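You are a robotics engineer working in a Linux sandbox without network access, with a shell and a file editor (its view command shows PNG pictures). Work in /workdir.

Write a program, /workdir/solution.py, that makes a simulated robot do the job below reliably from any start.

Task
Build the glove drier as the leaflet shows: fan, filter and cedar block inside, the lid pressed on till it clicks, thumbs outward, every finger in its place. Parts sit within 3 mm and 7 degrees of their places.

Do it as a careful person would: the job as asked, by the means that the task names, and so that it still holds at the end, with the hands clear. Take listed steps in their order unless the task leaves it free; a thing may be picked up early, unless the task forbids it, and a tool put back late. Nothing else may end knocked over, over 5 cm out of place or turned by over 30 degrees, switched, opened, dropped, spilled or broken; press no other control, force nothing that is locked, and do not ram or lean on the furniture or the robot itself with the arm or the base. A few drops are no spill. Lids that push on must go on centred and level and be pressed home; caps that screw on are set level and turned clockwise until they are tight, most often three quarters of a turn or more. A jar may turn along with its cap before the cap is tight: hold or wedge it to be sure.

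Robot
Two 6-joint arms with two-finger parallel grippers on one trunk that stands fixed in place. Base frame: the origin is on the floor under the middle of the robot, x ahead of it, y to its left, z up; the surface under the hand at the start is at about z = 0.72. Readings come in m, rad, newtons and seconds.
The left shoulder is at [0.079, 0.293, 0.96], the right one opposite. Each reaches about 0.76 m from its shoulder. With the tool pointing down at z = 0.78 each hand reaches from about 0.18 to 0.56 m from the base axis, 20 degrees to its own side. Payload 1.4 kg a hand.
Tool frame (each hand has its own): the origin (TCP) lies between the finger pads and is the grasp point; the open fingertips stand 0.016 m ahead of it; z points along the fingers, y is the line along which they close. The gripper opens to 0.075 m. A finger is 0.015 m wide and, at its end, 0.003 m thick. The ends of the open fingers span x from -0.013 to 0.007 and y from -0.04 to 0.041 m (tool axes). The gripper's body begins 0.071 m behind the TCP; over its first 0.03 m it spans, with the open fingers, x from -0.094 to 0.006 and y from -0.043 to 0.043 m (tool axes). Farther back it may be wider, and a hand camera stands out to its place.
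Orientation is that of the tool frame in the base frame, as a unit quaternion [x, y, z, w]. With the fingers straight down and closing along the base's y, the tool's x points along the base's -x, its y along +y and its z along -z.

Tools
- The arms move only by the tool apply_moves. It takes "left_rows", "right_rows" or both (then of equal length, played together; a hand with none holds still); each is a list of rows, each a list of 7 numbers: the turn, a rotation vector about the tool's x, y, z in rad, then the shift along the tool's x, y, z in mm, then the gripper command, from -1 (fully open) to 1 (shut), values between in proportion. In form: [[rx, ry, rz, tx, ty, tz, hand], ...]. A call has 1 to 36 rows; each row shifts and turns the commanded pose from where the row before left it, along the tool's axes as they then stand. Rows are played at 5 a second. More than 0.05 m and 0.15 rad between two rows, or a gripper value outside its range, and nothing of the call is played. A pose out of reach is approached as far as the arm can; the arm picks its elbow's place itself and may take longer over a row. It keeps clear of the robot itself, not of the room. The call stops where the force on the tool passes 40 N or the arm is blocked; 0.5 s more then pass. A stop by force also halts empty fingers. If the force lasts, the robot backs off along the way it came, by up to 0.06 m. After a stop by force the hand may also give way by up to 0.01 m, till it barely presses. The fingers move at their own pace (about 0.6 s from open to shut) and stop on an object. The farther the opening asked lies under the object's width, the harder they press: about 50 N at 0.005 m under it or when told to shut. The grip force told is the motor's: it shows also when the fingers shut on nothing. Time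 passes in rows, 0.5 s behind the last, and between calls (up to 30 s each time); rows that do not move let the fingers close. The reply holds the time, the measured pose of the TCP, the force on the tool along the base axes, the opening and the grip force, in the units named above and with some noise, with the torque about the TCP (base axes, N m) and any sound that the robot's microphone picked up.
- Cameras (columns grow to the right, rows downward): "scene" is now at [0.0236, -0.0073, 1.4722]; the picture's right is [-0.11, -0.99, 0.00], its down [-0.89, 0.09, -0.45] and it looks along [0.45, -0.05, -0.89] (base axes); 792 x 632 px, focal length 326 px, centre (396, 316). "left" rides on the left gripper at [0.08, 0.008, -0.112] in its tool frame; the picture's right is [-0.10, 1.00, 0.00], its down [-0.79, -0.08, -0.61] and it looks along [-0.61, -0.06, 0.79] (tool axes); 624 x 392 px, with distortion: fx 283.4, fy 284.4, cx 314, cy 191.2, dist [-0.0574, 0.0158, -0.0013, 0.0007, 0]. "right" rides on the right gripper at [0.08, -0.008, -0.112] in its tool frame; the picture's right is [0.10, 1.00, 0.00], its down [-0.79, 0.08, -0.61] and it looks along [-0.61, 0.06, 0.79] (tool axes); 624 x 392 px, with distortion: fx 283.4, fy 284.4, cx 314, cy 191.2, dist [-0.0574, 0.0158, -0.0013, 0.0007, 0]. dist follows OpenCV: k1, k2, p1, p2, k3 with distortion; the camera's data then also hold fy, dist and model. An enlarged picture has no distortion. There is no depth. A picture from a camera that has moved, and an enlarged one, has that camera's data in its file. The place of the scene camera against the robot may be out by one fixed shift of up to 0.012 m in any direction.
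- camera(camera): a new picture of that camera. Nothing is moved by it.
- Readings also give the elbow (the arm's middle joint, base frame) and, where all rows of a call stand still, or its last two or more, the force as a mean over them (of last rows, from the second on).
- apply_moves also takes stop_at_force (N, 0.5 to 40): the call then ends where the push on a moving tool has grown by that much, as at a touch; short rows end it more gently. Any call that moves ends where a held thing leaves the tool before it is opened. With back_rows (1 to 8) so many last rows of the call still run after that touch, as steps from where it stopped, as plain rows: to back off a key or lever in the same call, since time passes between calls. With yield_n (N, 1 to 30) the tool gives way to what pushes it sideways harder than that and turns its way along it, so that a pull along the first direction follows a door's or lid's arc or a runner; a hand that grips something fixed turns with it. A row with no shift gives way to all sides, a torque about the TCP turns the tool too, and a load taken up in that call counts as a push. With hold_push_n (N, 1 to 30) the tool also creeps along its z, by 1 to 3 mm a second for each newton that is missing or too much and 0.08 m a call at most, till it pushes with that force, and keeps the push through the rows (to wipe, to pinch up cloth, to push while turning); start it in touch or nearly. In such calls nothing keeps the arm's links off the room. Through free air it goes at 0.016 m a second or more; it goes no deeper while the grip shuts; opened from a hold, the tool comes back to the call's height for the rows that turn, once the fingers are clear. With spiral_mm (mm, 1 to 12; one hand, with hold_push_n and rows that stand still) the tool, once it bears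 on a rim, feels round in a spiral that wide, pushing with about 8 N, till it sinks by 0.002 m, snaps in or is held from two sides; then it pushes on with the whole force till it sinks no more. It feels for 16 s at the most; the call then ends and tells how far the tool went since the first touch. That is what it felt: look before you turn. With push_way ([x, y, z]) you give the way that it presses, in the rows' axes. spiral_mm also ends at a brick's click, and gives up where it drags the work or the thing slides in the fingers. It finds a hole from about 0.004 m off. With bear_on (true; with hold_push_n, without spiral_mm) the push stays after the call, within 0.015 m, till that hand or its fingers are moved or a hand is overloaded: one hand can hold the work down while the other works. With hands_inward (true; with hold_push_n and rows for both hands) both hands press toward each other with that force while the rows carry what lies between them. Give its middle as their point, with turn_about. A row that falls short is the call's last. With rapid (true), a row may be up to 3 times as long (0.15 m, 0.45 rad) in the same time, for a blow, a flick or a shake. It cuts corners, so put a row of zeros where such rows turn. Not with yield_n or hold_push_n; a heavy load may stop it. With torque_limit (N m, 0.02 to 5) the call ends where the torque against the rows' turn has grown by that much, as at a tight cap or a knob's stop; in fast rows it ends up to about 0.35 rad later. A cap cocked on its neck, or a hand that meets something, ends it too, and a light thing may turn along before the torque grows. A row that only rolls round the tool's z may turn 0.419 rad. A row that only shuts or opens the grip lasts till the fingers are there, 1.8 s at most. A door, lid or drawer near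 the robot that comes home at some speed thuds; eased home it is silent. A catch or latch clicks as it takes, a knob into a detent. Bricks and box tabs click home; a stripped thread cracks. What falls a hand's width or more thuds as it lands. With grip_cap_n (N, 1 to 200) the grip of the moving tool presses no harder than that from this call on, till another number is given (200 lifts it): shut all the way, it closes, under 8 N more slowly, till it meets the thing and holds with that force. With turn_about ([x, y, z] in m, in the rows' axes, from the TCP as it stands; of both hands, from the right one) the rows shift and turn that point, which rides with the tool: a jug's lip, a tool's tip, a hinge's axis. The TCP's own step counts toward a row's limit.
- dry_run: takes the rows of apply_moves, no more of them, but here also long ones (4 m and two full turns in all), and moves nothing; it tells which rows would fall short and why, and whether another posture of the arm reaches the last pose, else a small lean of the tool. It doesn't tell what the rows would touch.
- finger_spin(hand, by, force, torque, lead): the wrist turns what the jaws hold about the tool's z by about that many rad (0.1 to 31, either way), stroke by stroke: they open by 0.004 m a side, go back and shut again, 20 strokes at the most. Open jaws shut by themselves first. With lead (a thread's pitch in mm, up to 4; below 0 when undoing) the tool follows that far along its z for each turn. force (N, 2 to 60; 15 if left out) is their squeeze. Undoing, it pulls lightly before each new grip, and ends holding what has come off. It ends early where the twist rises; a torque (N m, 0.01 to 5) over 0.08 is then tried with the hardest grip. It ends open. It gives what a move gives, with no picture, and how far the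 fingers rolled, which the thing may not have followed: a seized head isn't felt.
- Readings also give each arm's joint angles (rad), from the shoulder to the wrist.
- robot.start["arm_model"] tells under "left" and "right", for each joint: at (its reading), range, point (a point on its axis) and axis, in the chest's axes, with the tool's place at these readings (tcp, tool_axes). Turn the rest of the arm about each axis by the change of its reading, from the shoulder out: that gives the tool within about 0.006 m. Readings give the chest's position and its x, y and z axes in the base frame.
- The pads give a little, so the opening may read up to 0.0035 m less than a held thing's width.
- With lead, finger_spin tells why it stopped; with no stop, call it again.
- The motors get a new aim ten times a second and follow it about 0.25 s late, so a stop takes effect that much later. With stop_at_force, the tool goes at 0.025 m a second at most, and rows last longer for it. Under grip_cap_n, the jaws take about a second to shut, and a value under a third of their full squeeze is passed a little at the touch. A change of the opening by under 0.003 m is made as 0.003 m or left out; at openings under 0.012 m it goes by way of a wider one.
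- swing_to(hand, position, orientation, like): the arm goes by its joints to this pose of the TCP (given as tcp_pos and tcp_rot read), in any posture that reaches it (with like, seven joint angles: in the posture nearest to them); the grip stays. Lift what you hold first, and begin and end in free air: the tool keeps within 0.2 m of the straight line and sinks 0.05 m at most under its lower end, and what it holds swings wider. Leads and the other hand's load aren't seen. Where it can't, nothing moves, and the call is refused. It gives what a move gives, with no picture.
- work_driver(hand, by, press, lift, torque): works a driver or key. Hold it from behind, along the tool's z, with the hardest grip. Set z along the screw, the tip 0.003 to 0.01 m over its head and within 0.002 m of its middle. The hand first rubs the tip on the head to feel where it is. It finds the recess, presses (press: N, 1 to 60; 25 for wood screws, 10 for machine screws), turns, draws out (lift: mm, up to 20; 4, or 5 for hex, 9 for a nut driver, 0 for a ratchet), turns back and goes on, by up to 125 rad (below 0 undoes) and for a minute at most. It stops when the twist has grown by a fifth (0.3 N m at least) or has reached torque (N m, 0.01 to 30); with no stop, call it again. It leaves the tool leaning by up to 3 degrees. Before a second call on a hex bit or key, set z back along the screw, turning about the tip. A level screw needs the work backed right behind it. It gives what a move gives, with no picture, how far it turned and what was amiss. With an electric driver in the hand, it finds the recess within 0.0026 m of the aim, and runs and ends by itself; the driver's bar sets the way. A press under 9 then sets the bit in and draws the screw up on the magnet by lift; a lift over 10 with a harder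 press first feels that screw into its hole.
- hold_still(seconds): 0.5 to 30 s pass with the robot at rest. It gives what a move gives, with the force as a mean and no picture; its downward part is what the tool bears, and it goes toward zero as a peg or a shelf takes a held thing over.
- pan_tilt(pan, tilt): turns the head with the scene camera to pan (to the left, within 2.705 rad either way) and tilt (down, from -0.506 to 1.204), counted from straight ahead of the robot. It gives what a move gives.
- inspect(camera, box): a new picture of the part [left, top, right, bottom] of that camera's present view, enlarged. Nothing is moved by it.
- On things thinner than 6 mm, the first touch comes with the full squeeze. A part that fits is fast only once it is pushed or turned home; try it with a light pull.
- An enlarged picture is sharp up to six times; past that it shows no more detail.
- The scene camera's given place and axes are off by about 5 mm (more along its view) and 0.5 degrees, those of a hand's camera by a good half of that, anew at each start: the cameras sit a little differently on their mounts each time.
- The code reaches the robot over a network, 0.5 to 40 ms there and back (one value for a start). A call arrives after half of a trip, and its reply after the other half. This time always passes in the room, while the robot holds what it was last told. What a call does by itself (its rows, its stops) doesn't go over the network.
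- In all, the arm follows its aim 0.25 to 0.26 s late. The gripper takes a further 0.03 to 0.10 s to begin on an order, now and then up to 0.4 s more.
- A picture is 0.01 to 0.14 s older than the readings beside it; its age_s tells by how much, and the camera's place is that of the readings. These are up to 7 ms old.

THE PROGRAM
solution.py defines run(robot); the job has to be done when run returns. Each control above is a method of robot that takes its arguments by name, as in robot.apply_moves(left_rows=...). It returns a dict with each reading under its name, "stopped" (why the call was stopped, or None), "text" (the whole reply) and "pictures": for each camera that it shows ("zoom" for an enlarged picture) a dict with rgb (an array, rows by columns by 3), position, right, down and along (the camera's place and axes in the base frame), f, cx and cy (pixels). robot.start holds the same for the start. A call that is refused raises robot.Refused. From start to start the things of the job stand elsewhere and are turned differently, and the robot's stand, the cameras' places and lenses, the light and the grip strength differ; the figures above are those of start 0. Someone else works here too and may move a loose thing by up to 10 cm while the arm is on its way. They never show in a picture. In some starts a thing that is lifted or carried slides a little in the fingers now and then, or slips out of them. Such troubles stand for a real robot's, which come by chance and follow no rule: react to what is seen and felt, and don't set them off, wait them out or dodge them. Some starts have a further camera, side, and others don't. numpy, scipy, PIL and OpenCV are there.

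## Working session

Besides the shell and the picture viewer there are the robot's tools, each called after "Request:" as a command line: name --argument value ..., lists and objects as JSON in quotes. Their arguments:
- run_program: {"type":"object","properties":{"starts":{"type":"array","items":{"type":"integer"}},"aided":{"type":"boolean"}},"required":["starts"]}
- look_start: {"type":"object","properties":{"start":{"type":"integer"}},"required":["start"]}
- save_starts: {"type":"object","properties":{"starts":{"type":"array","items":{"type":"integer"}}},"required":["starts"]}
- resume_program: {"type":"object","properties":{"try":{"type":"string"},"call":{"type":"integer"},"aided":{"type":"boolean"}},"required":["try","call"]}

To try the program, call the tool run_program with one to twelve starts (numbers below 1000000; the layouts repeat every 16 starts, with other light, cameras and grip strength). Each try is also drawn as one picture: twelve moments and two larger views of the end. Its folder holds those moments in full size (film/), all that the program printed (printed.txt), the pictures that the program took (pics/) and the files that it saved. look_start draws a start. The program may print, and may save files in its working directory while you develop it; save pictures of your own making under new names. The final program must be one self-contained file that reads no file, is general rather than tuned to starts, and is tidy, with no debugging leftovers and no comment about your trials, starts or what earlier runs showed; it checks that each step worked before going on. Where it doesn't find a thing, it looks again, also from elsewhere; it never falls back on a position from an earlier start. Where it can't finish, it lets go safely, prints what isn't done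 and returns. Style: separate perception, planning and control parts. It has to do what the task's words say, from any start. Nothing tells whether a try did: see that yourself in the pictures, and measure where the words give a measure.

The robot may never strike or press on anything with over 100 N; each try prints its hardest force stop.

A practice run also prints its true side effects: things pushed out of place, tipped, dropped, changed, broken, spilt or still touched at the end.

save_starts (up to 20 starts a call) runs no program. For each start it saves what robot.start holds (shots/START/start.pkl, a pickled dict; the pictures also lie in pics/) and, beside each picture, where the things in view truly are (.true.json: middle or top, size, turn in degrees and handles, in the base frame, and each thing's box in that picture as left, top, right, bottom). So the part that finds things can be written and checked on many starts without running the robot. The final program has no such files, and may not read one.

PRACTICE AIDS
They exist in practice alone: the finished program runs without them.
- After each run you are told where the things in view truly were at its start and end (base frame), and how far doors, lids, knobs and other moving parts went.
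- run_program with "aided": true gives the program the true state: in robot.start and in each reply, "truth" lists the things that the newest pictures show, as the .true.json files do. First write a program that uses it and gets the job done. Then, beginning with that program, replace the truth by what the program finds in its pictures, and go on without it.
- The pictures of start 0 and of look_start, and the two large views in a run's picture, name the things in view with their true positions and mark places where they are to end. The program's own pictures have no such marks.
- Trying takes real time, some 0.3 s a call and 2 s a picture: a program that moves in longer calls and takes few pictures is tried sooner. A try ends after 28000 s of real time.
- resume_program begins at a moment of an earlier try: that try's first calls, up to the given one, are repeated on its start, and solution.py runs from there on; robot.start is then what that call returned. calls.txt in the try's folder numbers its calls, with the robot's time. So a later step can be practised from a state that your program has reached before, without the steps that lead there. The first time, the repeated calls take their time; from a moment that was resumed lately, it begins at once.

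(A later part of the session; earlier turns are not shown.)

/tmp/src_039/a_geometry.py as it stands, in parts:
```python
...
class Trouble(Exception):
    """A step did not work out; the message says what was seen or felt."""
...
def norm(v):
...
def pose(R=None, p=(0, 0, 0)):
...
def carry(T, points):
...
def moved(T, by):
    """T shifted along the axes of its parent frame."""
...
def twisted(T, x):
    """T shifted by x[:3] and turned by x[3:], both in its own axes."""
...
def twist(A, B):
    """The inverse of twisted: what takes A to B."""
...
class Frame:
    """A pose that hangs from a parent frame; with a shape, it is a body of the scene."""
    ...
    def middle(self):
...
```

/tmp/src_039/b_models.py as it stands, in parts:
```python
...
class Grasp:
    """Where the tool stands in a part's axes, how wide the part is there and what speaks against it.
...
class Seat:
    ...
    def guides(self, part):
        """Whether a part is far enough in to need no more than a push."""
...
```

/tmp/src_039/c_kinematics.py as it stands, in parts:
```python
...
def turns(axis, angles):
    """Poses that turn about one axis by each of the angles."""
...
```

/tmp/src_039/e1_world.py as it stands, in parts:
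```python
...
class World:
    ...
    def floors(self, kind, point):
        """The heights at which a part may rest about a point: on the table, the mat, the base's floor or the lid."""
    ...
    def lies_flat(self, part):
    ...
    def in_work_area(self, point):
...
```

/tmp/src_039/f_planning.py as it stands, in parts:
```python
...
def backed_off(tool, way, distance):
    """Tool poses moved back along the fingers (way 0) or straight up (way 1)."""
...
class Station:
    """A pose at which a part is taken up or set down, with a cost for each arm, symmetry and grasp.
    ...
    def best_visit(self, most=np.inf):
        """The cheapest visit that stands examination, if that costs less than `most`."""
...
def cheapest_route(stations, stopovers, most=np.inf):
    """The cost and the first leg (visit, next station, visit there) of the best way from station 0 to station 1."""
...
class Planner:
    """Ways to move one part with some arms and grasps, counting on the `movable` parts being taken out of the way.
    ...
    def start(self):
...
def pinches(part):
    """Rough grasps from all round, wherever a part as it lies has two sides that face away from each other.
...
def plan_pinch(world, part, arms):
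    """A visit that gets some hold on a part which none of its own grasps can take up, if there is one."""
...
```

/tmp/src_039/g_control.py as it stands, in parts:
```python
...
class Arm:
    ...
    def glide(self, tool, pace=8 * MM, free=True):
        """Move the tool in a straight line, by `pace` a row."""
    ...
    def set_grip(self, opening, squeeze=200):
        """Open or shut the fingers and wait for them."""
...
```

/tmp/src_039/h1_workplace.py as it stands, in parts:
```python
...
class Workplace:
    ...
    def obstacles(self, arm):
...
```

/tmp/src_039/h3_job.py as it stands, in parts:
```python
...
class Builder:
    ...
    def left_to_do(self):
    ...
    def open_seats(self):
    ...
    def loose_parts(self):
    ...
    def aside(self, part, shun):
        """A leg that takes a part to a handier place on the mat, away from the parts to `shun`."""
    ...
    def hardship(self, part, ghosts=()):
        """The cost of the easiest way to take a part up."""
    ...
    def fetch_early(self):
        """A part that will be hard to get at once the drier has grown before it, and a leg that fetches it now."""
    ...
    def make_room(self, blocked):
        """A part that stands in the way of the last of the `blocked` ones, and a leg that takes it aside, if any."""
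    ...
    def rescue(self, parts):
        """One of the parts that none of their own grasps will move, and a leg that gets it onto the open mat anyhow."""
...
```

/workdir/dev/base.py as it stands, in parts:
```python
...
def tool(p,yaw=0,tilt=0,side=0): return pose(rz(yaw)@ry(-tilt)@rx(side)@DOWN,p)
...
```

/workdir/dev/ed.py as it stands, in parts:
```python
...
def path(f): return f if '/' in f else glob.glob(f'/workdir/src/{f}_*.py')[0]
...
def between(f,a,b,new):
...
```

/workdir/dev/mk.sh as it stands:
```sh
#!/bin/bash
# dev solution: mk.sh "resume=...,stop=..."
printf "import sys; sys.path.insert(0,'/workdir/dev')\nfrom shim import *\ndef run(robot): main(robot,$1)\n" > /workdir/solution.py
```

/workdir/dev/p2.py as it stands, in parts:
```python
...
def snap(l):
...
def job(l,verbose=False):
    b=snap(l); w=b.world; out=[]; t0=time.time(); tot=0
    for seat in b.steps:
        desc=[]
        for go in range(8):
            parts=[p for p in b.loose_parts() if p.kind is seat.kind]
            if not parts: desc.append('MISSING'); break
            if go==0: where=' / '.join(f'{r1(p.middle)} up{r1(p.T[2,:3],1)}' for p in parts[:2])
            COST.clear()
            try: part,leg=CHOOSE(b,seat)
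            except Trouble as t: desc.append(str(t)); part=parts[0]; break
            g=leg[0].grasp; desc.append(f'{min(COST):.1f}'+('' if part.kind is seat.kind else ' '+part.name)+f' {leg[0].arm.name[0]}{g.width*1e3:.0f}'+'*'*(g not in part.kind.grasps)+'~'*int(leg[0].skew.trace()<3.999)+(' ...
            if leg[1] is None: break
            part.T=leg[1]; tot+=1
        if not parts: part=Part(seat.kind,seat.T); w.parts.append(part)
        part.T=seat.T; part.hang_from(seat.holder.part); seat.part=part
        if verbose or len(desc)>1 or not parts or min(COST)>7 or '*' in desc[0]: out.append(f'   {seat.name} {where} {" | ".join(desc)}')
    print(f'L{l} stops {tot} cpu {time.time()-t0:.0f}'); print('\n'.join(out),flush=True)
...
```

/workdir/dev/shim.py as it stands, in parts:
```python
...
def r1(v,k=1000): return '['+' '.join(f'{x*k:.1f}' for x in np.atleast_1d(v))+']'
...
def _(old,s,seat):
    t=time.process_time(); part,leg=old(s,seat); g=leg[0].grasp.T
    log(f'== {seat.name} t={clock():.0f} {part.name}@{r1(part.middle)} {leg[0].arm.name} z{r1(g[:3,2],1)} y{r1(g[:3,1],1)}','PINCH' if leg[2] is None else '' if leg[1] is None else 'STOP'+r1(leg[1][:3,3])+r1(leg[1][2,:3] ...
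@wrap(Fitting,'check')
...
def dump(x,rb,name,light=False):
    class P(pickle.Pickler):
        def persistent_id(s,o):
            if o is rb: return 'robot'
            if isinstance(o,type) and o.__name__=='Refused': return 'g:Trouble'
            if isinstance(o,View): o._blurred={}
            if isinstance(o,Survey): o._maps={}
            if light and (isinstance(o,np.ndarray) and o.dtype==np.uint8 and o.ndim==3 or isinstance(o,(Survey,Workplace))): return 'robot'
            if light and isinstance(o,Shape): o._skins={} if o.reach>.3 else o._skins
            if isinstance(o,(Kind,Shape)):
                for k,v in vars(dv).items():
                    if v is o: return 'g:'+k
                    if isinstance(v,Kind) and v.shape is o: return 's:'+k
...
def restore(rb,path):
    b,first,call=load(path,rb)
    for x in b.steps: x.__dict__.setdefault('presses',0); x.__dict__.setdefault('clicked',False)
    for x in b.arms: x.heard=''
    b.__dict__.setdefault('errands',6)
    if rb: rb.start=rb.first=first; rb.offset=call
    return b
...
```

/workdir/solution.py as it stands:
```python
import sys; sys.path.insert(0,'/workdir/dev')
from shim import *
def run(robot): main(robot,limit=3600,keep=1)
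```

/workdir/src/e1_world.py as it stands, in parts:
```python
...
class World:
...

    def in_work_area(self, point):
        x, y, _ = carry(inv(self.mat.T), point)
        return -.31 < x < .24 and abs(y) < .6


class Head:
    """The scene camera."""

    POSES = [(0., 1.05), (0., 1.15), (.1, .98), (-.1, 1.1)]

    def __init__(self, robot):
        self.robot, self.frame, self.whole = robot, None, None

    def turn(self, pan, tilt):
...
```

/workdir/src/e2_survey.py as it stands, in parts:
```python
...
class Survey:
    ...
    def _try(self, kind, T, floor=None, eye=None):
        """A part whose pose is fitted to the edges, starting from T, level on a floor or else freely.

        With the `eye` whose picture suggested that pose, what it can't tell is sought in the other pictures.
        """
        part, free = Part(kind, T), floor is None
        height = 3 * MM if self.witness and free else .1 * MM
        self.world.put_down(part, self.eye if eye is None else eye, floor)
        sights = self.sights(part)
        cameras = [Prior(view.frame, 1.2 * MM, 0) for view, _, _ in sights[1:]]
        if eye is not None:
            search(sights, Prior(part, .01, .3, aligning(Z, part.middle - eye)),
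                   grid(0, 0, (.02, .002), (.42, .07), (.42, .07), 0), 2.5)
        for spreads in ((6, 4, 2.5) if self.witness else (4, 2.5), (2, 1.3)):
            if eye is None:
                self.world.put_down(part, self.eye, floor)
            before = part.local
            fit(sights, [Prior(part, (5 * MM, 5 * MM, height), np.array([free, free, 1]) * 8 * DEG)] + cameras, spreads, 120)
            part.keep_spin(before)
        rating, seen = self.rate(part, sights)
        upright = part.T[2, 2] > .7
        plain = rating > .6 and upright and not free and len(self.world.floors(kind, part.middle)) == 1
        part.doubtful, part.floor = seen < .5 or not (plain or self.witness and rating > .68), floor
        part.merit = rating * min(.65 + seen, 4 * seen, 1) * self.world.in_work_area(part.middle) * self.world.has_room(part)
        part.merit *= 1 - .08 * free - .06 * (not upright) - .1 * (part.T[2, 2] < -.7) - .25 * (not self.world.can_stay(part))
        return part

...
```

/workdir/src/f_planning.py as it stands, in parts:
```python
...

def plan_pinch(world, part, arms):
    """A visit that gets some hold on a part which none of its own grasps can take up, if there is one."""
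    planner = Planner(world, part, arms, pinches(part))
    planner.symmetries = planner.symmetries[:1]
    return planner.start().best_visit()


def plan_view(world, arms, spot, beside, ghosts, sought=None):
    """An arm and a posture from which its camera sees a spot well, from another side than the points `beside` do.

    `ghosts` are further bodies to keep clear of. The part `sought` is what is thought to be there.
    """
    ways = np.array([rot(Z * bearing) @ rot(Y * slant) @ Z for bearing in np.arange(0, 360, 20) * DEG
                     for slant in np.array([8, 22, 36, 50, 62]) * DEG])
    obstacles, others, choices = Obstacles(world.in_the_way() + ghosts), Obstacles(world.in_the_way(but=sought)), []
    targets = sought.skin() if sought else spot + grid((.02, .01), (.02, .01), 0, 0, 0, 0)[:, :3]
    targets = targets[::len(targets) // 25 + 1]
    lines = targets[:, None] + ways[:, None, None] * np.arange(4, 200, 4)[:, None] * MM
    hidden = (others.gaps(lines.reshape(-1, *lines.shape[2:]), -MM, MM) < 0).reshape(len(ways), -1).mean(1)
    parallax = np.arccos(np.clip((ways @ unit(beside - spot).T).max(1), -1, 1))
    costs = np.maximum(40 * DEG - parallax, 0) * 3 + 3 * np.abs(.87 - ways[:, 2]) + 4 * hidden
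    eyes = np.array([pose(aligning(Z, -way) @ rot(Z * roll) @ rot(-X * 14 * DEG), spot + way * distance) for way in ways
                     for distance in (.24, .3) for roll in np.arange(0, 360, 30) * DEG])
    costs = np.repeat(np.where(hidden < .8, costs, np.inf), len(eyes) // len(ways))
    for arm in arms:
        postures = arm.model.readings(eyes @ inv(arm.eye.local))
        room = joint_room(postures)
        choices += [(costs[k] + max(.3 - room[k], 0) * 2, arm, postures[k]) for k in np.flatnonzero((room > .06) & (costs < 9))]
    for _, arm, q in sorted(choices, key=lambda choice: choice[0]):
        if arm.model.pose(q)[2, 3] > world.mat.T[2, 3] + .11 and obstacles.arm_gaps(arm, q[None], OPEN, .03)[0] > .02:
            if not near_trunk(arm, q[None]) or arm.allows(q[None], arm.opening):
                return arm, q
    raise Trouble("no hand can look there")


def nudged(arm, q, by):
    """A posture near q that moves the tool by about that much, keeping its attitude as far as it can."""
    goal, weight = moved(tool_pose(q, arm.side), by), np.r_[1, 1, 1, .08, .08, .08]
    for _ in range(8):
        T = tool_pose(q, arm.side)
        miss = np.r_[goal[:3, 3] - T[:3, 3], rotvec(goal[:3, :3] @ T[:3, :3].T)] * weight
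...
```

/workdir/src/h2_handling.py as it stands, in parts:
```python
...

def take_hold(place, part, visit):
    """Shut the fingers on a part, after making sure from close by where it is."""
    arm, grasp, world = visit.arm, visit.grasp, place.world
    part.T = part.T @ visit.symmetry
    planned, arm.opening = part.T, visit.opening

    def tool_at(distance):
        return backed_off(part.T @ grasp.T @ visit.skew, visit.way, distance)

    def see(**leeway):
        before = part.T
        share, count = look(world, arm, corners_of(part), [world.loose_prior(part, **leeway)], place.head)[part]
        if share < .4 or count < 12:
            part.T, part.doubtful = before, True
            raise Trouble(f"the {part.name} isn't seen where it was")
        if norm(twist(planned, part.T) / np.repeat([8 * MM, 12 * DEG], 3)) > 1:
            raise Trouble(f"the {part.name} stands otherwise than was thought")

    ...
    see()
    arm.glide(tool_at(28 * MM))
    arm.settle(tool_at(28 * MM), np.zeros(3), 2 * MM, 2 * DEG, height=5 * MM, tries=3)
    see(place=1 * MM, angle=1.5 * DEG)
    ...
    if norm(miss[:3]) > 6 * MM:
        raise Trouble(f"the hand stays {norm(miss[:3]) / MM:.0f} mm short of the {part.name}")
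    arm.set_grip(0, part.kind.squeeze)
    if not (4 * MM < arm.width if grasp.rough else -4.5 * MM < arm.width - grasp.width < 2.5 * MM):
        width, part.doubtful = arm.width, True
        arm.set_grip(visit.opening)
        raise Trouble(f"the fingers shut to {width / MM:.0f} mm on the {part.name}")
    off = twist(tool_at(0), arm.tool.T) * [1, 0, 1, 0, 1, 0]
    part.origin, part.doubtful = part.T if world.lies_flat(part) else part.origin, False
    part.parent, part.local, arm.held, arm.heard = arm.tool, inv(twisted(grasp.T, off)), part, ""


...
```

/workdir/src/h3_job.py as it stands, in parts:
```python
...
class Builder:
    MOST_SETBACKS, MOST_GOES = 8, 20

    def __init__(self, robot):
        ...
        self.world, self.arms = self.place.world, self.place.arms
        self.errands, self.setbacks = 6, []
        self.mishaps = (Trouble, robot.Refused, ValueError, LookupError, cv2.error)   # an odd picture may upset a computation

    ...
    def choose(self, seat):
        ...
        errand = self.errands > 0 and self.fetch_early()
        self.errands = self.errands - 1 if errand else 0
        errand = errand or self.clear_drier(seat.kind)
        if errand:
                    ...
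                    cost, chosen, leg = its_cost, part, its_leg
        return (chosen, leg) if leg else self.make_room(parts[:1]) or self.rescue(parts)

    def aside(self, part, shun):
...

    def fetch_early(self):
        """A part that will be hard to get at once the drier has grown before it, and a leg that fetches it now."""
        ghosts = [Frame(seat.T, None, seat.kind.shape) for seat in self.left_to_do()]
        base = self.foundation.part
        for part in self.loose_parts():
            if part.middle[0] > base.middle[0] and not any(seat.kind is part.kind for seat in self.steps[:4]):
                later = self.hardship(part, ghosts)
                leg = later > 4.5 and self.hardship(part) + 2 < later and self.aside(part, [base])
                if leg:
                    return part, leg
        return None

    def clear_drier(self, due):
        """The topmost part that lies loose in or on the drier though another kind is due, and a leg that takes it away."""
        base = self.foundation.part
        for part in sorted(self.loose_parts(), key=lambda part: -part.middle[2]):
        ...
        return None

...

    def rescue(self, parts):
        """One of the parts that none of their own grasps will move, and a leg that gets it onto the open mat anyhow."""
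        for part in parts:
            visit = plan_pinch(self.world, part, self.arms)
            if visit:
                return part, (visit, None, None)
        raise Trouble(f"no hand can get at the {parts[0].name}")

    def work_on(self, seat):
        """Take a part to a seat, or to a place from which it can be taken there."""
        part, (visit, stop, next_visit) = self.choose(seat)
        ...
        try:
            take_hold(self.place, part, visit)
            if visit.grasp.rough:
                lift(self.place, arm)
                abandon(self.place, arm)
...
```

```bash
cd /workdir; cat src/g_control.py
```

```text
# ======================================================================================
# Control: an arm with soft joints
# ======================================================================================

class Arm:
    """One arm: its readings, its commanded posture and the frames that ride on its tool.

    Each joint is a spring toward the commanded angle and comes to rest short of it by its friction,
    so the command is kept ahead by that much, and by what it takes to exert a wanted force.
    """

    STIFFNESS = np.array([78, 78, 82, 11, 11, 11.])
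    FRICTION = np.array([6, 5, 9, 10.5, 9, 10]) * 1e-3
    FRICTION_PER_NM = np.array([0, 2.6, 1, 5, 5, 0]) * 1e-3
    SHOULDER = 1

    def __init__(self, robot, name):
        self.robot, self.name, self.side = robot, name, SIDES[name]
        self.q = self._posture(robot.start)
        self.aim, self.bias, self.roughness = self.q, np.zeros(6), np.ones(6)
        self.model = Calibration(self.side, self.q)
        self.tool = Frame()
        self.eye = Frame(inv(tool_pose(self.q, self.side)) @ View.mount(robot.start["pictures"][name]), self.tool)
        self.fingers = [Frame(None, self.tool, shape, "finger") for shape in FINGERS]
        self.body = Frame(None, self.tool, GRIPPER, "gripper")
        self.limbs = [Frame(None, None, shape) for shape in LIMBS.values()] + [Frame(None, self.eye, CAMERA)]
        self.opening, self.held, self.heard, self.failures = OPEN, None, "", []
        self._take(robot.start)

    @property
    def rest(self):
        """A posture beside the trunk that leaves the whole table in the scene camera's view."""
        return np.array([.3 * self.side, -.1, 1.6, 1.45, np.pi / 2, .3 * self.side])

    @property
    def parked(self):
        return np.abs(self.q - self.rest).max() < .1

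    def hand(self):
        return self.fingers + [self.body]

    def load(self):
        """Points over what the hand holds, in the tool's axes."""
        return self.held and carry(self.held.local, self.held.shape.skin(7 * MM))

    def grasp(self):
        """How the hand now holds its part."""
        return Grasp(inv(self.held.local), self.width + MM, 0.)

    def _as_told(self, q):
        """Joint angles in this program's sense from the robot's, or the other way round."""
        return q * [-1, 1, 1, 1, -1, -1] + [0, 0, 0, 0, np.pi, 0] if self.side > 0 else q

    def _posture(self, reply):
        """The joint angles, sharpened by the finer reading of the tool's pose."""
        q = self._as_told(np.delete(np.array(reply[self.name + "_joint angles"], float), 2))
        T, R = tool_pose(q, self.side), Rotation.from_quat(reply[self.name + "_tcp_rot"]).as_matrix()
        miss = np.r_[reply[self.name + "_tcp_pos"] - T[:3, 3], rotvec(R @ T[:3, :3].T)]
        weight = np.r_[[6.] * 3, [.6] * 3]
        J = jacobian(q, self.side) * weight[:, None]
        return q + np.linalg.solve(J.T @ J + np.eye(6), J.T @ (miss * weight))

    def _take(self, reply):
        self.reply, self.q, self.width = reply, self._posture(reply), reply[self.name + "_width"]
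        self.heard += str(reply.get("heard") or "")
        self.model.advance(self.q)
        frames = self.model.frames(self.q)
        self.tool.T = frames[-1]
        for limb, link in zip(self.limbs, LIMBS):
            limb.T = frames[link]
        for side, finger in zip((1, -1), self.fingers):
            finger.local = shift(0, side * self.width / 2, 0)

    def _row(self, step=np.zeros(6)):
        return [*map(float, step[3:]), *map(float, step[:3] / MM), float(1 - 2 * self.opening / OPEN)]

    def _move(self, rows, **options):
        try:
            self._take(self.robot.apply_moves(**{self.name + "_rows": rows}, **options))
        except self.robot.Refused as refusal:
            self.take_up_command()
            raise Trouble(f"the {self.name} arm refuses to move: {refusal}")

    def allows(self, postures, opening):
        """Whether the robot would let the arm go through these postures without meeting its own body.

        It judges by the fingers as they stand, so an empty hand first takes on the opening in question.
        """
        if not self.held and abs(self.width - opening) > 3 * MM:
            self.set_grip(opening)
        poses = tool_pose(np.vstack([self.aim, postures]), self.side)
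        try:
            text = self.robot.dry_run(**{self.name + "_rows": [self._row(twist(*pair)) for pair in zip(poses, poses[1:])]})["text"]
        except self.robot.Refused:
            return True
        return "would meet" not in text or (len(postures) == 1 and "another posture" in text)

    def play(self, aims, goal=None, **options):
        """Command the postures, one a row; tells whether all were played. To be held up just short of the goal is no harm."""
        rows, poses = [], tool_pose(np.vstack([self.aim, aims]), self.side)
        for A, B in zip(poses, poses[1:]):
            step = twist(A, B)
            parts = int(max(norm(step[:3]) / .048, norm(step[3:]) / .145)) + 1
            between = [blend(A, B, k / parts) for k in range(parts + 1)]
            rows += [self._row(step) for step in map(twist, between, between[1:])]
        for first in range(0, len(rows), 36):
            self._move(rows[first:first + 36], **options)
            stopped = self.reply["stopped"]
            if stopped or "out of reach" in self.reply["text"]:
                self.take_up_command()
                short = twist(*tool_pose(np.array([self.q, aims[-1] if goal is None else goal]), self.side))
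                if norm(short[:3]) > 15 * MM or norm(short[3:]) > 10 * DEG or (stopped and "blocked" not in stopped):
                    raise Trouble(f"the {self.name} arm was stopped: {stopped or 'out of reach'}")
                return False
        self.aim = aims[-1]
        return True

    def take_up_command(self):
        """Command the present posture outright, so that the command is known again."""
        T = tool_pose(self.q, self.side)
        self.aim = self.q
        try:
            self._take(self.robot.swing_to(hand=self.name, position=T[:3, 3].tolist(),
                                           orientation=Rotation.from_matrix(T[:3, :3]).as_quat().tolist(),
                                           like=np.insert(self._as_told(self.q), 2, 0).tolist()))
        except self.robot.Refused as refusal:
            note(f"the {self.name} arm keeps its old command: {refusal}")

    def _reachable(self, aim):
        return np.clip(aim, JOINT_RANGE[:, 0] + [0, 0, .3, 0, .1, 0] + .005, JOINT_RANGE[:, 1] - .005)

    def friction(self, q, torques=0.):
        """How far each joint's command has to lead it, while it exerts these torques."""
        load = np.abs(torques - gravity_torques(q, self.side))
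        return self.roughness * (self.FRICTION + self.FRICTION_PER_NM * load)

    @property
    def lead(self):
        return self.aim - self.q - self.bias

    def follow(self, path, free=True):
        """Go along postures, one a row, leading each joint by its friction in the way that it turns."""
        steps = np.diff(np.vstack([self.q, path]), axis=0)
        lead, aims, before = self.lead, [], self.q
        for q, step, coming, friction in zip(path, steps, np.vstack([steps[1:], np.zeros(6)]), self.friction(path)):
            lead = np.clip(lead + 14 * step, -friction, friction)
            aims.append(self._reachable(q + self.bias + lead + coming * [0, 0, 0, .4, .4, .4]))
        for q in path[:-2]:
            self.model.advance(q)
        free &= self.play(np.array(aims + aims[-1:]), path[-1])
        way = np.sign(steps[-3:].sum(0))
        slid = ((self.q - before) * way > .01) & (lead * way > .95 * friction) & free
        surprise = np.where(slid, np.clip(self.lead - way * friction, -.01, .01), 0)
        self.bias = self.bias + .15 * surprise
        self.roughness = np.clip(self.roughness + .08 * surprise * way / friction, .4, 3)

    def nudge(self, step):
        """Turn joints by a little each. The others are left slack; one that is stuck is urged on harder."""
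        way = np.sign(step)
        lead = np.maximum(np.abs(step) + .85 * self.friction(self.q), self.lead * way + .002)
        self.play(self._reachable(self.q + self.bias + way * lead)[None])

    def posture_for(self, tool):
        q = self.model.readings(tool)
        if np.any(joint_room(q) < -.02):
            raise Trouble(f"the {self.name} arm can't reach")
        return q

    def travel(self, q, obstacles):
        """Go to a posture by a way that is clear. A stop of the other arm resets a parked one's command, too."""
        if self.parked:
            self.take_up_command()
        self.follow(plan_path(self, q, obstacles, max(self.opening, self.width), self.load()))

    def glide(self, tool, pace=8 * MM, free=True):
        """Move the tool in a straight line, by `pace` a row."""
        step = twist(self.tool.T, tool)
        count = int(max(norm(step[:3]), norm(step[3:]) * .15) / pace) + 2
        shares = np.sin(np.linspace(0, np.pi / 2, count + 1)[1:]) * .5 + np.linspace(0, 1, count + 1)[1:] * .5
        self.follow(self.posture_for(np.array([twisted(self.tool.T, step * share) for share in shares])), free)

    def _motions(self, point):
        """Shift of a point that rides on the tool, and the tool's turn, for each joint."""
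        J = jacobian(self.q, self.side)
        J[:3] += np.cross(J[3:].T, self.tool.T[:3, :3] @ point).T
        return J

    def settle(self, tool, point, within, angle, above=0., height=1.5 * MM, tries=8):
        """Stand so that `lower` by `above` brings a point riding on the tool to where that pose would put it.

        The wrist's joints make the finer steps, so the others are moved only where they have to be.
        """
        for attempt in range(tries + 1):
            J = self._motions(point)
            slant = J[:, self.SHOULDER] / J[2, self.SHOULDER]
            miss = np.r_[carry(tool, point) - carry(self.tool.T, point), rotvec(tool[:3, :3] @ self.tool.T[:3, :3].T)]
            weigh = np.eye(6)
            weigh[:2, 2] = -slant[:2]
            weigh /= np.r_[within, within, height, angle, angle, angle][:, None]
            miss, J = weigh @ (miss + slant * above), weigh @ J
            if max(norm(miss[:2]), *np.abs(miss[2:])) < 1 or attempt == tries:
                return attempt < tries
            stress = np.array([3, 3, 1, 1, 1, 1.])[:, None]
            for joints in ([3, 4, 5], [1, 3, 4, 5], [0, 3, 4, 5], [0, 1, 3, 4, 5], list(range(6))):
                step = np.zeros(6)
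                step[joints] = np.linalg.lstsq(J[:, joints] * stress, miss * stress[:, 0], rcond=1e-3)[0]
                if np.abs(miss - J @ step).max() < .85:
                    break
            self.nudge(step * (np.abs(J * step).max(0) > .45))

    def lower(self, by, rows=3):
        """Sink by the shoulder joint alone, so that the way is exact however unevenly the joint slides."""
        step = np.zeros(6)
        step[self.SHOULDER] = -by / jacobian(self.q, self.side)[2, self.SHOULDER]
        start = self.q + self.bias + np.sign(step) * self.friction(self.q)
        self.play(self._reachable(np.linspace(start, start + step, rows + 1)[1:]))

    def rock(self, axis, point, angle, middle):
        """Turn to and fro by an angle either side of `middle`, keeping up what the tool presses with.

        The axis is one of the room's and goes through a point riding on the tool.
        """
        step = np.linalg.solve(self._motions(point), np.r_[0, 0, 0, axis])
        swing = step * angle + np.sign(step * angle) * self.friction(self.q) * [0, 0, 0, 0, 0, 1]
        shares = np.array([.4, .7, 1, .6, .2, -.2, -.6, -1, -.6, -.2, 0, .1])
        self.play(self._reachable(self.aim + step * middle + np.outer(shares, swing)))

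    def back_away(self):
        """Draw the empty hand back, unless it is parked."""
        for way in () if self.parked else (0, 1):
            tool = backed_off(self.tool.T, way, 40 * MM)
            if joint_room(self.model.readings(tool)) > 0:
                return self.glide(tool)

    def bear(self, force, at, most=.095):
        """In contact, exert as much of a force at a point of the room as a command at most so far off can bring about."""
        torques = jacobian(self.q, self.side).T @ np.r_[force, np.cross(at - self.tool.T[:3, 3], force)]
        bend = torques / self.STIFFNESS
        bend *= min(most / norm(jacobian(self.q, self.side)[:3] @ bend), 1)
        self.play(np.linspace(self.aim, self._reachable(self.q + self.bias + bend), 6)[1:])

    def push(self, way, force, rows, **options):
        """Creep along a way of the room till the tool pushes with a force, and let off again."""
        self._move([self._row()] * rows, hold_push_n=float(force), push_way=(way @ self.tool.T[:3, :3]).tolist(), **options)
        self.take_up_command()

    def set_grip(self, opening, squeeze=200):
        """Open or shut the fingers and wait for them."""
        self.opening = opening
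        self.play(np.array([self.aim] * 2), grip_cap_n=squeeze)
        for _ in range(4):
            before = self.width
            if abs(self.width - opening) < 1.5 * MM:
                break
            self.play(np.array([self.aim]))
            if abs(self.width - before) < .3 * MM:
                break

    def picture(self, points=None):
        """The hand camera's whole view, or an enlarged part of it that holds the points."""
        whole = self.robot.start["pictures"][self.name]
        view = View.of(whole, self.eye)
        box = [0, 0, *view.size] if points is None else view.box_round(points, 14, 5)
        return View.of(self.robot.inspect(camera=self.name, box=[int(v) for v in box])["pictures"]["zoom"], self.eye)
```

```bash
cd /workdir; python3 - <<'E'
import sys; sys.path.insert(0,'dev'); from ed import *
sub('e2','''        plain = rating > .6 and upright and not free and len(self.world.floors(kind, part.middle)) == 1
''','''        plain = rating > .6 and upright and list(self.world.floors(kind, part.middle)) == [floor] == [self.world.mat.T[2, 3]]
''')
between('f','def plan_pinch','def plan_view','''def plan_pinch(world, part, arms):
    """A leg that only gets some hold on a part which none of its own grasps can take up, if there is one."""
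    planner = Planner(world, part, arms, pinches(part))
    planner.symmetries = planner.symmetries[:1]
    visit = planner.start().best_visit()
    return visit and (visit, None, None)


def prods(part, way):
    """Places for the fingertips just behind a part that is to be shoved along `way`, as grasps of no width."""
    skin, grasps = part.skin(), []
    heel = np.r_[part.middle[:2], skin[:, 2].min() + 5.5 * MM] + way * ((skin - part.middle) @ way).min()
    for lean, bearing, roll in itertools.product(np.arange(10, 61, 10), *[np.arange(0, 360, 22.5)] * 2):
        R = rot(Z * bearing * DEG) @ rot(Y * lean * DEG) @ rot(Z * roll * DEG) @ DOWNWARD
        overhang = max(-R[:, 2] @ way, 0)
        for back in np.array([11, 17]) * MM + overhang * .02:
            tcp = heel - way * back - R @ FINGERTIP.mean(0) * MM
            grasps.append(Grasp(inv(part.T) @ pose(R, tcp), 0., 8 * overhang + 2 * abs(R[:, 1] @ way) + back / .01))
    return grasps


def plan_shove(world, part, arms):
    """A leg on which the fingertips shove a part along toward the nearest place where it can be taken up, if there is one."""
    taker, slides, choices = Planner(world, part, arms, part.kind.all_grasps), np.arange(0, .3, .015), []
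    for way in [rot(Z * bearing * DEG) @ X for bearing in np.arange(0, 360, 15)]:
        shifts = np.outer(slides, way)
        gaps = taker.obstacles.gaps((part.skin() + part.middle) / 2 + shifts[:, None], 0., MM)
        free = np.cumprod((gaps >= gaps[0] - MM) & [world.in_work_area(part.middle + by, .05) for by in shifts]).sum()
        handy = (k for k in range(2, free, 2) if Station(taker, moved(part.T, shifts[k]), 25 * MM).best_visit(8))
        if free > 2:
            choices.append((next(handy, 2 * len(slides) - free), slides[free - 1], way))
    for (_, room, way), stroke in itertools.product(sorted(choices, key=lambda choice: choice[0]), (.06, .03)):
        planner = Planner(world, part, arms, prods(part, way))
        planner.symmetries = planner.symmetries[:1]
        end = Station(planner, moved(part.T, way * min(stroke + .015, room)), 25 * MM)
        _, leg = cheapest_route([planner.start(), end], [0], 30)
        if leg:
            return leg[0], end.T, leg[2]
    return None


''')
between('e1','    def in_work_area','class Head','''    def in_work_area(self, point, margin=0.):
        x, y, _ = carry(inv(self.mat.T), point)
        return -.31 + margin < x < .24 and abs(y) < .6 - margin


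''')
between('h2','def take_hold','    def see(**leeway)','''def reach_for(place, part, visit):
    """Bring the open fingers to a part, after making sure from close by where it is; gives the tool's wanted pose."""
    arm, grasp, world = visit.arm, visit.grasp, place.world
    part.T = part.T @ visit.symmetry
    planned, arm.opening = part.T, visit.opening

    def tool_at(distance):
        return backed_off(part.T @ grasp.T @ visit.skew, visit.way, distance)

''')
sub('h2','if share < .4 or count < 12:','if share < (.25 if part.kind in TUBES else .4) or count < 12:')
sub('h2','''short of the {part.name}")
    arm.set_grip(0, part.kind.squeeze)
''','''short of the {part.name}")
    return tool_at(0)


def take_hold(place, part, visit):
    arm, grasp, wanted = visit.arm, visit.grasp, reach_for(place, part, visit)
    arm.set_grip(0, part.kind.squeeze)
''')
sub('h2','''    off = twist(tool_at(0), arm.tool.T) * [1, 0, 1, 0, 1, 0]
    part.origin, part.doubtful = part.T if world.lies_flat(part) else part.origin, False
    part.parent, part.local, arm.held, arm.heard = arm.tool, inv(twisted(grasp.T, off)), part, ""
''','''    off = twist(wanted, arm.tool.T) * [1, 0, 1, 0, 1, 0]
    part.origin, part.doubtful = part.T if place.world.lies_flat(part) else part.origin, False
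    part.parent, part.local, arm.held, arm.heard = arm.tool, inv(twisted(grasp.T, off)), part, ""


def shove(place, part, visit, T, last_visit):
    """Push a part along to about the pose T; it has to be looked for afterwards."""
    arm = visit.arm
    reach_for(place, part, visit)
    part.T, part.doubtful = T, True
    arm.glide(T @ visit.grasp.T, 2.5 * MM, False)
    arm.glide(backed_off(arm.tool.T, last_visit.way, last_visit.STAND_OFF), 6 * MM)
''')
sub('h3','MOST_SETBACKS, MOST_GOES = 8, 20','MOST_SETBACKS, MOST_GOES = 12, 30')
sub('h3','self.errands, self.setbacks = 6, []','self.errands, self.rescues, self.setbacks = 9, [plan_pinch, plan_shove], []')
sub('h3','''        self.errands = self.errands - 1 if errand else 0
''','''        self.errands -= bool(errand)
''')
sub('h3','''        return (chosen, leg) if leg else self.make_room(parts[:1]) or self.rescue(parts)
''','''        choice = (chosen, leg) if leg else self.make_room(parts[:1]) or self.rescue(parts)
        if not choice:
            raise Trouble(f"no hand can get at the {parts[0].name}")
        return choice
''')
between('h3','    def fetch_early','    def clear_drier','''    def fetch_early(self):
        """A leg toward getting out now what lies behind the drier, or will be hard to get at once that has grown."""
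        ghosts = [Frame(seat.T, None, seat.kind.shape) for seat in self.left_to_do()]
        base, inside = self.foundation.part, [seat.kind for seat in self.steps[:4]]
        for part in self.loose_parts():
            if part.middle[0] > base.middle[0] and part.kind not in inside and not any(seat.guides(part) for seat in self.open_seats()):
                behind = part.middle[0] > base.middle[0] + base.shape.high[0] and abs(part.middle - base.middle)[1] < .17
                now, later = self.hardship(part), self.hardship(part, ghosts)
                leg = (behind or later > max(now + 2, 4.5)) and self.aside(part, [base])
                errand = (part, leg) if leg else behind and later > 8 and (self.make_room([part]) or self.rescue([part]))
                if errand:
                    return errand
        return None

''')
between('h3','    def rescue','    def work_on','''    def rescue(self, parts):
        """One of the parts that none of their own grasps will move, and a leg that moves it anyhow. The means take turns."""
        for plan, part in itertools.product(self.rescues, parts):
            leg = plan(self.world, part, self.arms)
            if leg:
                self.rescues.sort(key=lambda means: means is plan)
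                return part, leg
        return None

''')
sub('h3','''        try:
            take_hold(self.place, part, visit)
''','''        try:
            if not visit.grasp.width:
                return shove(self.place, part, visit, stop, next_visit)
            take_hold(self.place, part, visit)
''')
sub('dev/shim.py',"    b.__dict__.setdefault('errands',6)","    b.errands=9; b.__dict__.setdefault('rescues',[plan_pinch,plan_shove])")
sub('dev/shim.py',"'PINCH' if leg[2] is None else","'PINCH' if leg[2] is None else 'SHOVE'+r1(leg[1][:3,3]-part.T[:3,3]) if not leg[0].grasp.width else")
sub('dev/shim.py',"            if isinstance(o,View): o._blurred={}","            if o is plan_pinch or o is plan_shove: return 'g:'+o.__name__\n            if isinstance(o,View): o._blurred={}")
E
cat > /tmp/t1.py <<'E'
import sys; sys.path.insert(0,'/workdir/dev')
from p3 import *
for run,ck,x,y in (('039_start124',1,629,-20),('039_start124',13,629,-20),('039_start119',16,613,3)):
    b=restore(None,f'/workdir/runs/{run}/ck_{ck}.pkl')
    for a in b.arms: a.failures=[]
    part=min(b.world.parts,key=lambda p:norm(p.middle[:2]-(x/1e3,y/1e3)))
    for k in range(5):
        t=time.time(); leg=plan_shove(b.world,part,b.arms)
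        print(run,ck,r1(part.middle),leg and (leg[0].arm.name,r1(leg[1][:3,3]-part.T[:3,3]),'z',r1((part.T@leg[0].grasp.T)[:3,2],1),'y',r1((part.T@leg[0].grasp.T)[:3,1],1),leg[0].opening,leg[0].way,leg[2].way),round(time.time()-t))
        if not leg: break
        part.T=leg[1]; h=b.hardship(part); print('   hardship',h)
        if h<20: break
E
python3 /tmp/t1.py
```

```text
039_start124 1 [629.1 -20.4 729.9] ('right', '[-37.5 65.0 0.0]', 'z', '[0.5 0.5 -0.8]', 'y', '[-0.9 0.1 -0.5]', 0.005, 0, 0) 4
   hardship 6.526131247207686
039_start124 13 [629.1 -20.4 729.9] ('right', '[7.8 29.0 0.0]', 'z', '[0.4 0.4 -0.9]', 'y', '[0.8 0.3 0.5]', 0.005, 0, 0) 18
   hardship inf
039_start124 13 [636.9 8.6 729.9] ('left', '[11.6 -43.5 0.0]', 'z', '[0.5 -0.2 -0.9]', 'y', '[-0.9 -0.0 -0.5]', 0.005, 0, 0) 4
   hardship inf
039_start124 13 [648.5 -34.9 729.9] ('right', '[-11.6 43.5 0.0]', 'z', '[0.5 0.5 -0.8]', 'y', '[0.5 0.5 0.6]', 0.005, 0, 1) 4
   hardship inf
039_start124 13 [636.9 8.6 729.9] ('left', '[11.6 -43.5 0.0]', 'z', '[0.5 -0.2 -0.9]', 'y', '[-0.9 -0.0 -0.5]', 0.005, 0, 0) 5
   hardship inf
039_start124 13 [648.5 -34.9 729.9] ('right', '[-11.6 43.5 0.0]', 'z', '[0.5 0.5 -0.8]', 'y', '[0.5 0.5 0.6]', 0.005, 0, 1) 5
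   hardship inf
039_start119 16 [613.1 2.9 736.0] ('right', '[0.0 45.0 0.0]', 'z', '[0.4 0.4 -0.9]', 'y', '[0.8 0.3 0.5]', 0.005, 1, 1) 4
   hardship inf
039_start119 16 [613.1 47.9 736.0] None 11
```

```bash
cd /workdir; cat > /tmp/t7.py <<'E'
import sys; sys.path.insert(0,'/workdir/dev')
from p3 import *
run,ck,x,y=[('039_start124',13,629,-20),('039_start119',16,613,3)][int(sys.argv[1])]
b=restore(None,f'/workdir/runs/{run}/ck_{ck}.pkl'); w=b.world
for a in b.arms: a.failures=[]
part=min(w.parts,key=lambda p:norm(p.middle[:2]-(x/1e3,y/1e3))); T0=part.T
print(run,[(p.name,r1(p.middle)) for p in b.loose_parts()])
for dy in np.arange(-.15,.16,.025):
    part.T=moved(T0,Y*dy); row=[]
    for way in (Y,-Y):
        pl=Planner(w,part,b.arms,prods(part,way)); pl.symmetries=pl.symmetries[:1]
        for arm in b.arms:
            pl.arms=[arm]; st=pl.start(); v=st.best_visit(); row.append(f'{st.best.min():5.1f}')
    print(f'{(part.middle-b.foundation.part.middle)[1]*1e3:5.0f} hard {b.hardship(part):5.1f} pinch {int(bool(plan_pinch(w,part,b.arms)))}  +y L R',*row[:2],' -y L R',*row[2:],flush=True)
E
(python3 /tmp/t7.py 0 >/tmp/o0 & python3 /tmp/t7.py 1 > /tmp/o1; wait); cat /tmp/o0 /tmp/o1
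```

```text
039_start124 [('little finger', '[373.9 -260.2 754.0]'), ('medium finger', '[508.9 -282.4 761.0]'), ('medium finger', '[574.3 -33.0 752.0]'), ('long finger', '[508.3 -448.7 766.5]'), ('thumb', '[629.1 -20.4 729.9]')]
 -117 hard   inf pinch 1  +y L R   inf   1.7  -y L R   inf   2.3
  -92 hard   inf pinch 1  +y L R   inf   1.9  -y L R   inf   2.8
  -67 hard   inf pinch 1  +y L R   inf   2.1  -y L R   inf   3.0
  -42 hard   inf pinch 1  +y L R   inf   2.2  -y L R   inf   3.5
  -17 hard   inf pinch 1  +y L R   inf   2.5  -y L R   inf   4.5
    8 hard   inf pinch 1  +y L R   inf   2.9  -y L R   inf   inf
   33 hard   inf pinch 0  +y L R   inf   3.2  -y L R   4.2   inf
   58 hard   inf pinch 1  +y L R   inf   5.5  -y L R   3.5   inf
   83 hard   inf pinch 1  +y L R   5.1   inf  -y L R   3.3   inf
  108 hard   inf pinch 1  +y L R   5.2   inf  -y L R   4.7   inf
  133 hard   inf pinch 1  +y L R   4.2   inf  -y L R   inf   inf
  158 hard   inf pinch 1  +y L R   8.4   inf  -y L R   inf   inf
  183 hard   inf pinch 1  +y L R   inf   inf  -y L R   inf   inf
039_start119 [('long finger', '[523.6 -384.3 766.5]'), ('medium finger', '[613.1 2.9 736.0]')]
 -159 hard   1.7 pinch 1  +y L R   inf   1.4  -y L R   inf   2.0
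 -134 hard   2.5 pinch 1  +y L R   inf   1.5  -y L R   inf   2.4
 -109 hard   4.5 pinch 1  +y L R   inf   1.8  -y L R   inf   3.0
  -84 hard   inf pinch 1  +y L R   inf   2.1  -y L R   inf   3.8
  -59 hard   inf pinch 1  +y L R   inf   2.6  -y L R   inf   4.9
  -34 hard   inf pinch 1  +y L R   inf   2.8  -y L R   inf   8.2
   -9 hard   inf pinch 1  +y L R   inf   2.9  -y L R   inf   inf
   16 hard   inf pinch 0  +y L R   inf   3.2  -y L R   4.1   inf
   41 hard   inf pinch 0  +y L R   inf   3.8  -y L R   3.0   inf
   66 hard   inf pinch 1  +y L R   inf   inf  -y L R   2.3   inf
   91 hard   inf pinch 1  +y L R   7.0   inf  -y L R   1.9   inf
  116 hard   8.5 pinch 1  +y L R   2.8   inf  -y L R   1.5   inf
  141 hard   4.6 pinch 1  +y L R   2.4   inf  -y L R   1.4   inf
```

```bash
cd /workdir; cat dev/pall.sh; cat runs/039_start124/ck.txt | tail -3; cat runs/039_start119/ck.txt | tail -2; cat > /tmp/t8.py <<'E'
import sys; sys.path.insert(0,'/workdir/dev')
from p2 import *
fs=sorted(glob.glob('/workdir/runs/03[89]*/ck_1.pkl')+glob.glob('/workdir/runs/038*/ck_0.pkl'))
fs=sorted(glob.glob('/workdir/runs/03[89]*/ov/01?s.jpg'))
for l in list(range(16))[int(sys.argv[1])::2]:
    b=snap(l); t=time.time(); out=[]
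    for k in range(9):
        e=b.fetch_early()
        if not e: break
        p,leg=e; out.append(f'{p.name}{r1(p.middle-b.foundation.part.middle)}'+('PINCH' if leg[2] is None else 'SHOVE' if not leg[0].grasp.width else ''))
        if leg[1] is None: b.world.parts.remove(p)
        else: p.T=leg[1]
    t1=time.time(); b.fetch_early()
    print(l,out,round(t1-t),'idle',round(time.time()-t1,1),flush=True)
E
(python3 /tmp/t8.py 0 >/tmp/o0 & python3 /tmp/t8.py 1 > /tmp/o1; wait); sort -n /tmp/o0 /tmp/o1
```

```text
#!/bin/bash
cd /workdir; echo "$@" | tr ' ' '\n' | xargs -P2 -I{} sh -c 'OMP_NUM_THREADS=1 timeout 500 python dev/p2.py {} > /tmp/p2_{}.txt 2>&1'; for l in "$@"; do tail -14 /tmp/p2_$l.txt | cut -c1-220; done
11 869
12 925
13 974
15 1148
16 1259
0 ['little finger[148.5 81.5 -7.0]', 'medium finger[95.9 -148.1 9.0]', 'medium finger[119.9 -12.9 -0.0]', 'medium finger[107.3 128.0 9.0]'] 49 idle 2.8
1 ['medium finger[94.4 105.9 9.0]'] 21 idle 6.3
2 ['little finger[156.4 153.7 -7.0]', 'medium finger[104.1 107.7 9.0]'] 33 idle 5.2
3 ['thumb[92.4 -138.5 1.0]', 'medium finger[140.5 68.7 -0.0]'] 35 idle 6.6
4 ['little finger[80.4 -1.1 2.0]'] 16 idle 6.7
5 ['little finger[102.2 168.5 2.0]', 'medium finger[98.1 47.2 9.0]'] 14 idle 5.3
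6 ['little finger[98.6 86.0 2.0]', 'thumb[107.4 -121.2 1.0]'] 25 idle 6.6
7 ['little finger[118.6 29.3 -7.0]', 'medium finger[141.7 -9.3 -14.1]'] 41 idle 5.1
8 [] 8 idle 8.2
9 ['medium finger[126.3 -10.1 0.0]'] 20 idle 5.4
10 ['medium finger[84.6 -74.3 9.0]', 'medium finger[139.0 40.4 -0.0]'] 29 idle 5.5
11 ['medium finger[95.6 -44.6 9.0]', 'medium finger[131.6 160.3 -0.0]'] 26 idle 3.7
12 ['little finger[35.9 163.3 2.0]', 'medium finger[120.9 20.0 -0.0]', 'thumb[148.4 -31.1 -24.1]'] 65 idle 5.0
13 ['thumb[94.2 -108.2 1.0]', 'little finger[148.0 168.6 -7.0]', 'medium finger[85.6 46.0 9.0]', 'medium finger[91.7 -55.0 9.0]'] 31 idle 3.3
14 ['medium finger[85.1 -64.2 9.0]', 'medium finger[96.8 58.9 9.0]'] 28 idle 4.9
15 ['thumb[93.1 50.8 1.0]', 'little finger[124.7 144.5 -7.0]'] 25 idle 10.8
```

```bash
cd /workdir; sed -i 's/for go in range(8):/for go in range(14):/' dev/p2.py; sed -i 's/timeout 500/timeout 1500/' dev/pall.sh; (nohup dev/pall.sh $(seq 0 15) > /tmp/pall.txt 2>&1 &) ; dev/mk.sh "resume='039_start124/ck_13.pkl',stop=14,limit=2000,keep=1"; cat solution.py; sed -n 972,977p runs/039_start124/calls.txt | cut -c1-120
```

```text
import sys; sys.path.insert(0,'/workdir/dev')
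from shim import *
def run(robot): main(robot,resume='039_start124/ck_13.pkl',stop=14,limit=2000,keep=1)
972 1079.0 s inspect
973 1079.0 s inspect
974 1079.0 s inspect
975 1084.7 s apply_moves
976 1084.7 s inspect
977 1084.7 s inspect
```

Request:
resume_program --try "039_start124" --call 974 --aided true

```text
start 124: the program ran to its end; ended at 1488 s after 223 calls; force stops 0; side effects: none; picture: runs/040_start124/film.png
truly, at the start (base frame, m): glove drier base middle [0.47, -0.05, 0.752], turned -90.0 degrees; fan wheel middle [0.266, 0.231, 0.741], turned -159.0 degrees; air filter middle [0.355, -0.431, 0.744], turned -45.0 degrees; cedar block middle [0.27, -0.338, 0.741], turned -100.0 degrees; wrist tube middle [0.374, 0.411, 0.754], turned 106.0 degrees; drier palm middle [0.44, 0.194, 0.768], turned -105.0 degrees; little finger tube middle [0.505, 0.113, 0.754], turned 59.0 degrees; medium finger tube middle [0.456, 0.352, 0.761], turned 26.0 degrees; long finger tube middle [0.525, 0.145, 0.766], turned -90.0 degrees; medium finger tube middle [0.558, 0.254, 0.761], turned 36.0 degrees; thumb tube middle [0.256, 0.321, 0.753], turned -172.0 degrees; wrist tube middle [0.348, -0.346, 0.758], turned 120.0 degrees; drier palm middle [0.62, -0.413, 0.734], turned -92.0 degrees; little finger tube middle [0.39, -0.257, 0.754], turned 132.0 degrees; medium finger tube middle [0.59, -0.03, 0.752], turned -90.0 degrees; long finger tube middle [0.525, -0.445, 0.766], turned -90.0 degrees
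truly, at the end (base frame, m): glove drier base middle [0.47, -0.05, 0.752], turned -90.0 degrees; fan wheel middle [0.47, -0.05, 0.753], turned 97.0 degrees; wrist tube middle [0.47, 0.022, 0.809], turned -92.0 degrees; drier palm middle [0.471, 0.035, 0.859], turned 89.0 degrees; little finger tube middle [0.47, -0.014, 0.907], turned 119.0 degrees; medium finger tube middle [0.471, 0.01, 0.914], turned -5.0 degrees; long finger tube middle [0.471, 0.034, 0.92], turned -106.0 degrees; medium finger tube middle [0.471, 0.057, 0.914], turned 0.0 degrees; thumb tube middle [0.472, 0.085, 0.882], turned -129.0 degrees; wrist tube middle [0.47, -0.122, 0.809], turned -90.0 degrees; drier palm middle [0.47, -0.136, 0.859], turned -90.0 degrees; little finger tube middle [0.39, -0.257, 0.754], turned 132.0 degrees; medium finger tube middle [0.308, -0.213, 0.761], turned 135.0 degrees; long finger tube middle [0.525, -0.445, 0.766], turned -90.0 degrees; medium finger tube middle [0.525, -0.279, 0.761], turned 170.0 degrees; thumb tube middle [0.668, 0.028, 0.729], turned 31.0 degrees
Traceback (most recent call last):
  File "/workdir/dev/shim.py", line 132, in main
    then(b) if then else b.carry_on()
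                         ~~~~~~~~~~^^
  File "/workdir/src/h3_job.py", line 55, in carry_on
    self.attempt(seat.name, self.work_on, seat)
    ~~~~~~~~~~~~^^^^^^^^^^^^^^^^^^^^^^^^^^^^^^^
  File "/workdir/src/h3_job.py", line 27, in attempt
    raise Trouble(f"too many setbacks ({task})")
dv.Trouble: too many setbacks (right thumb)
```

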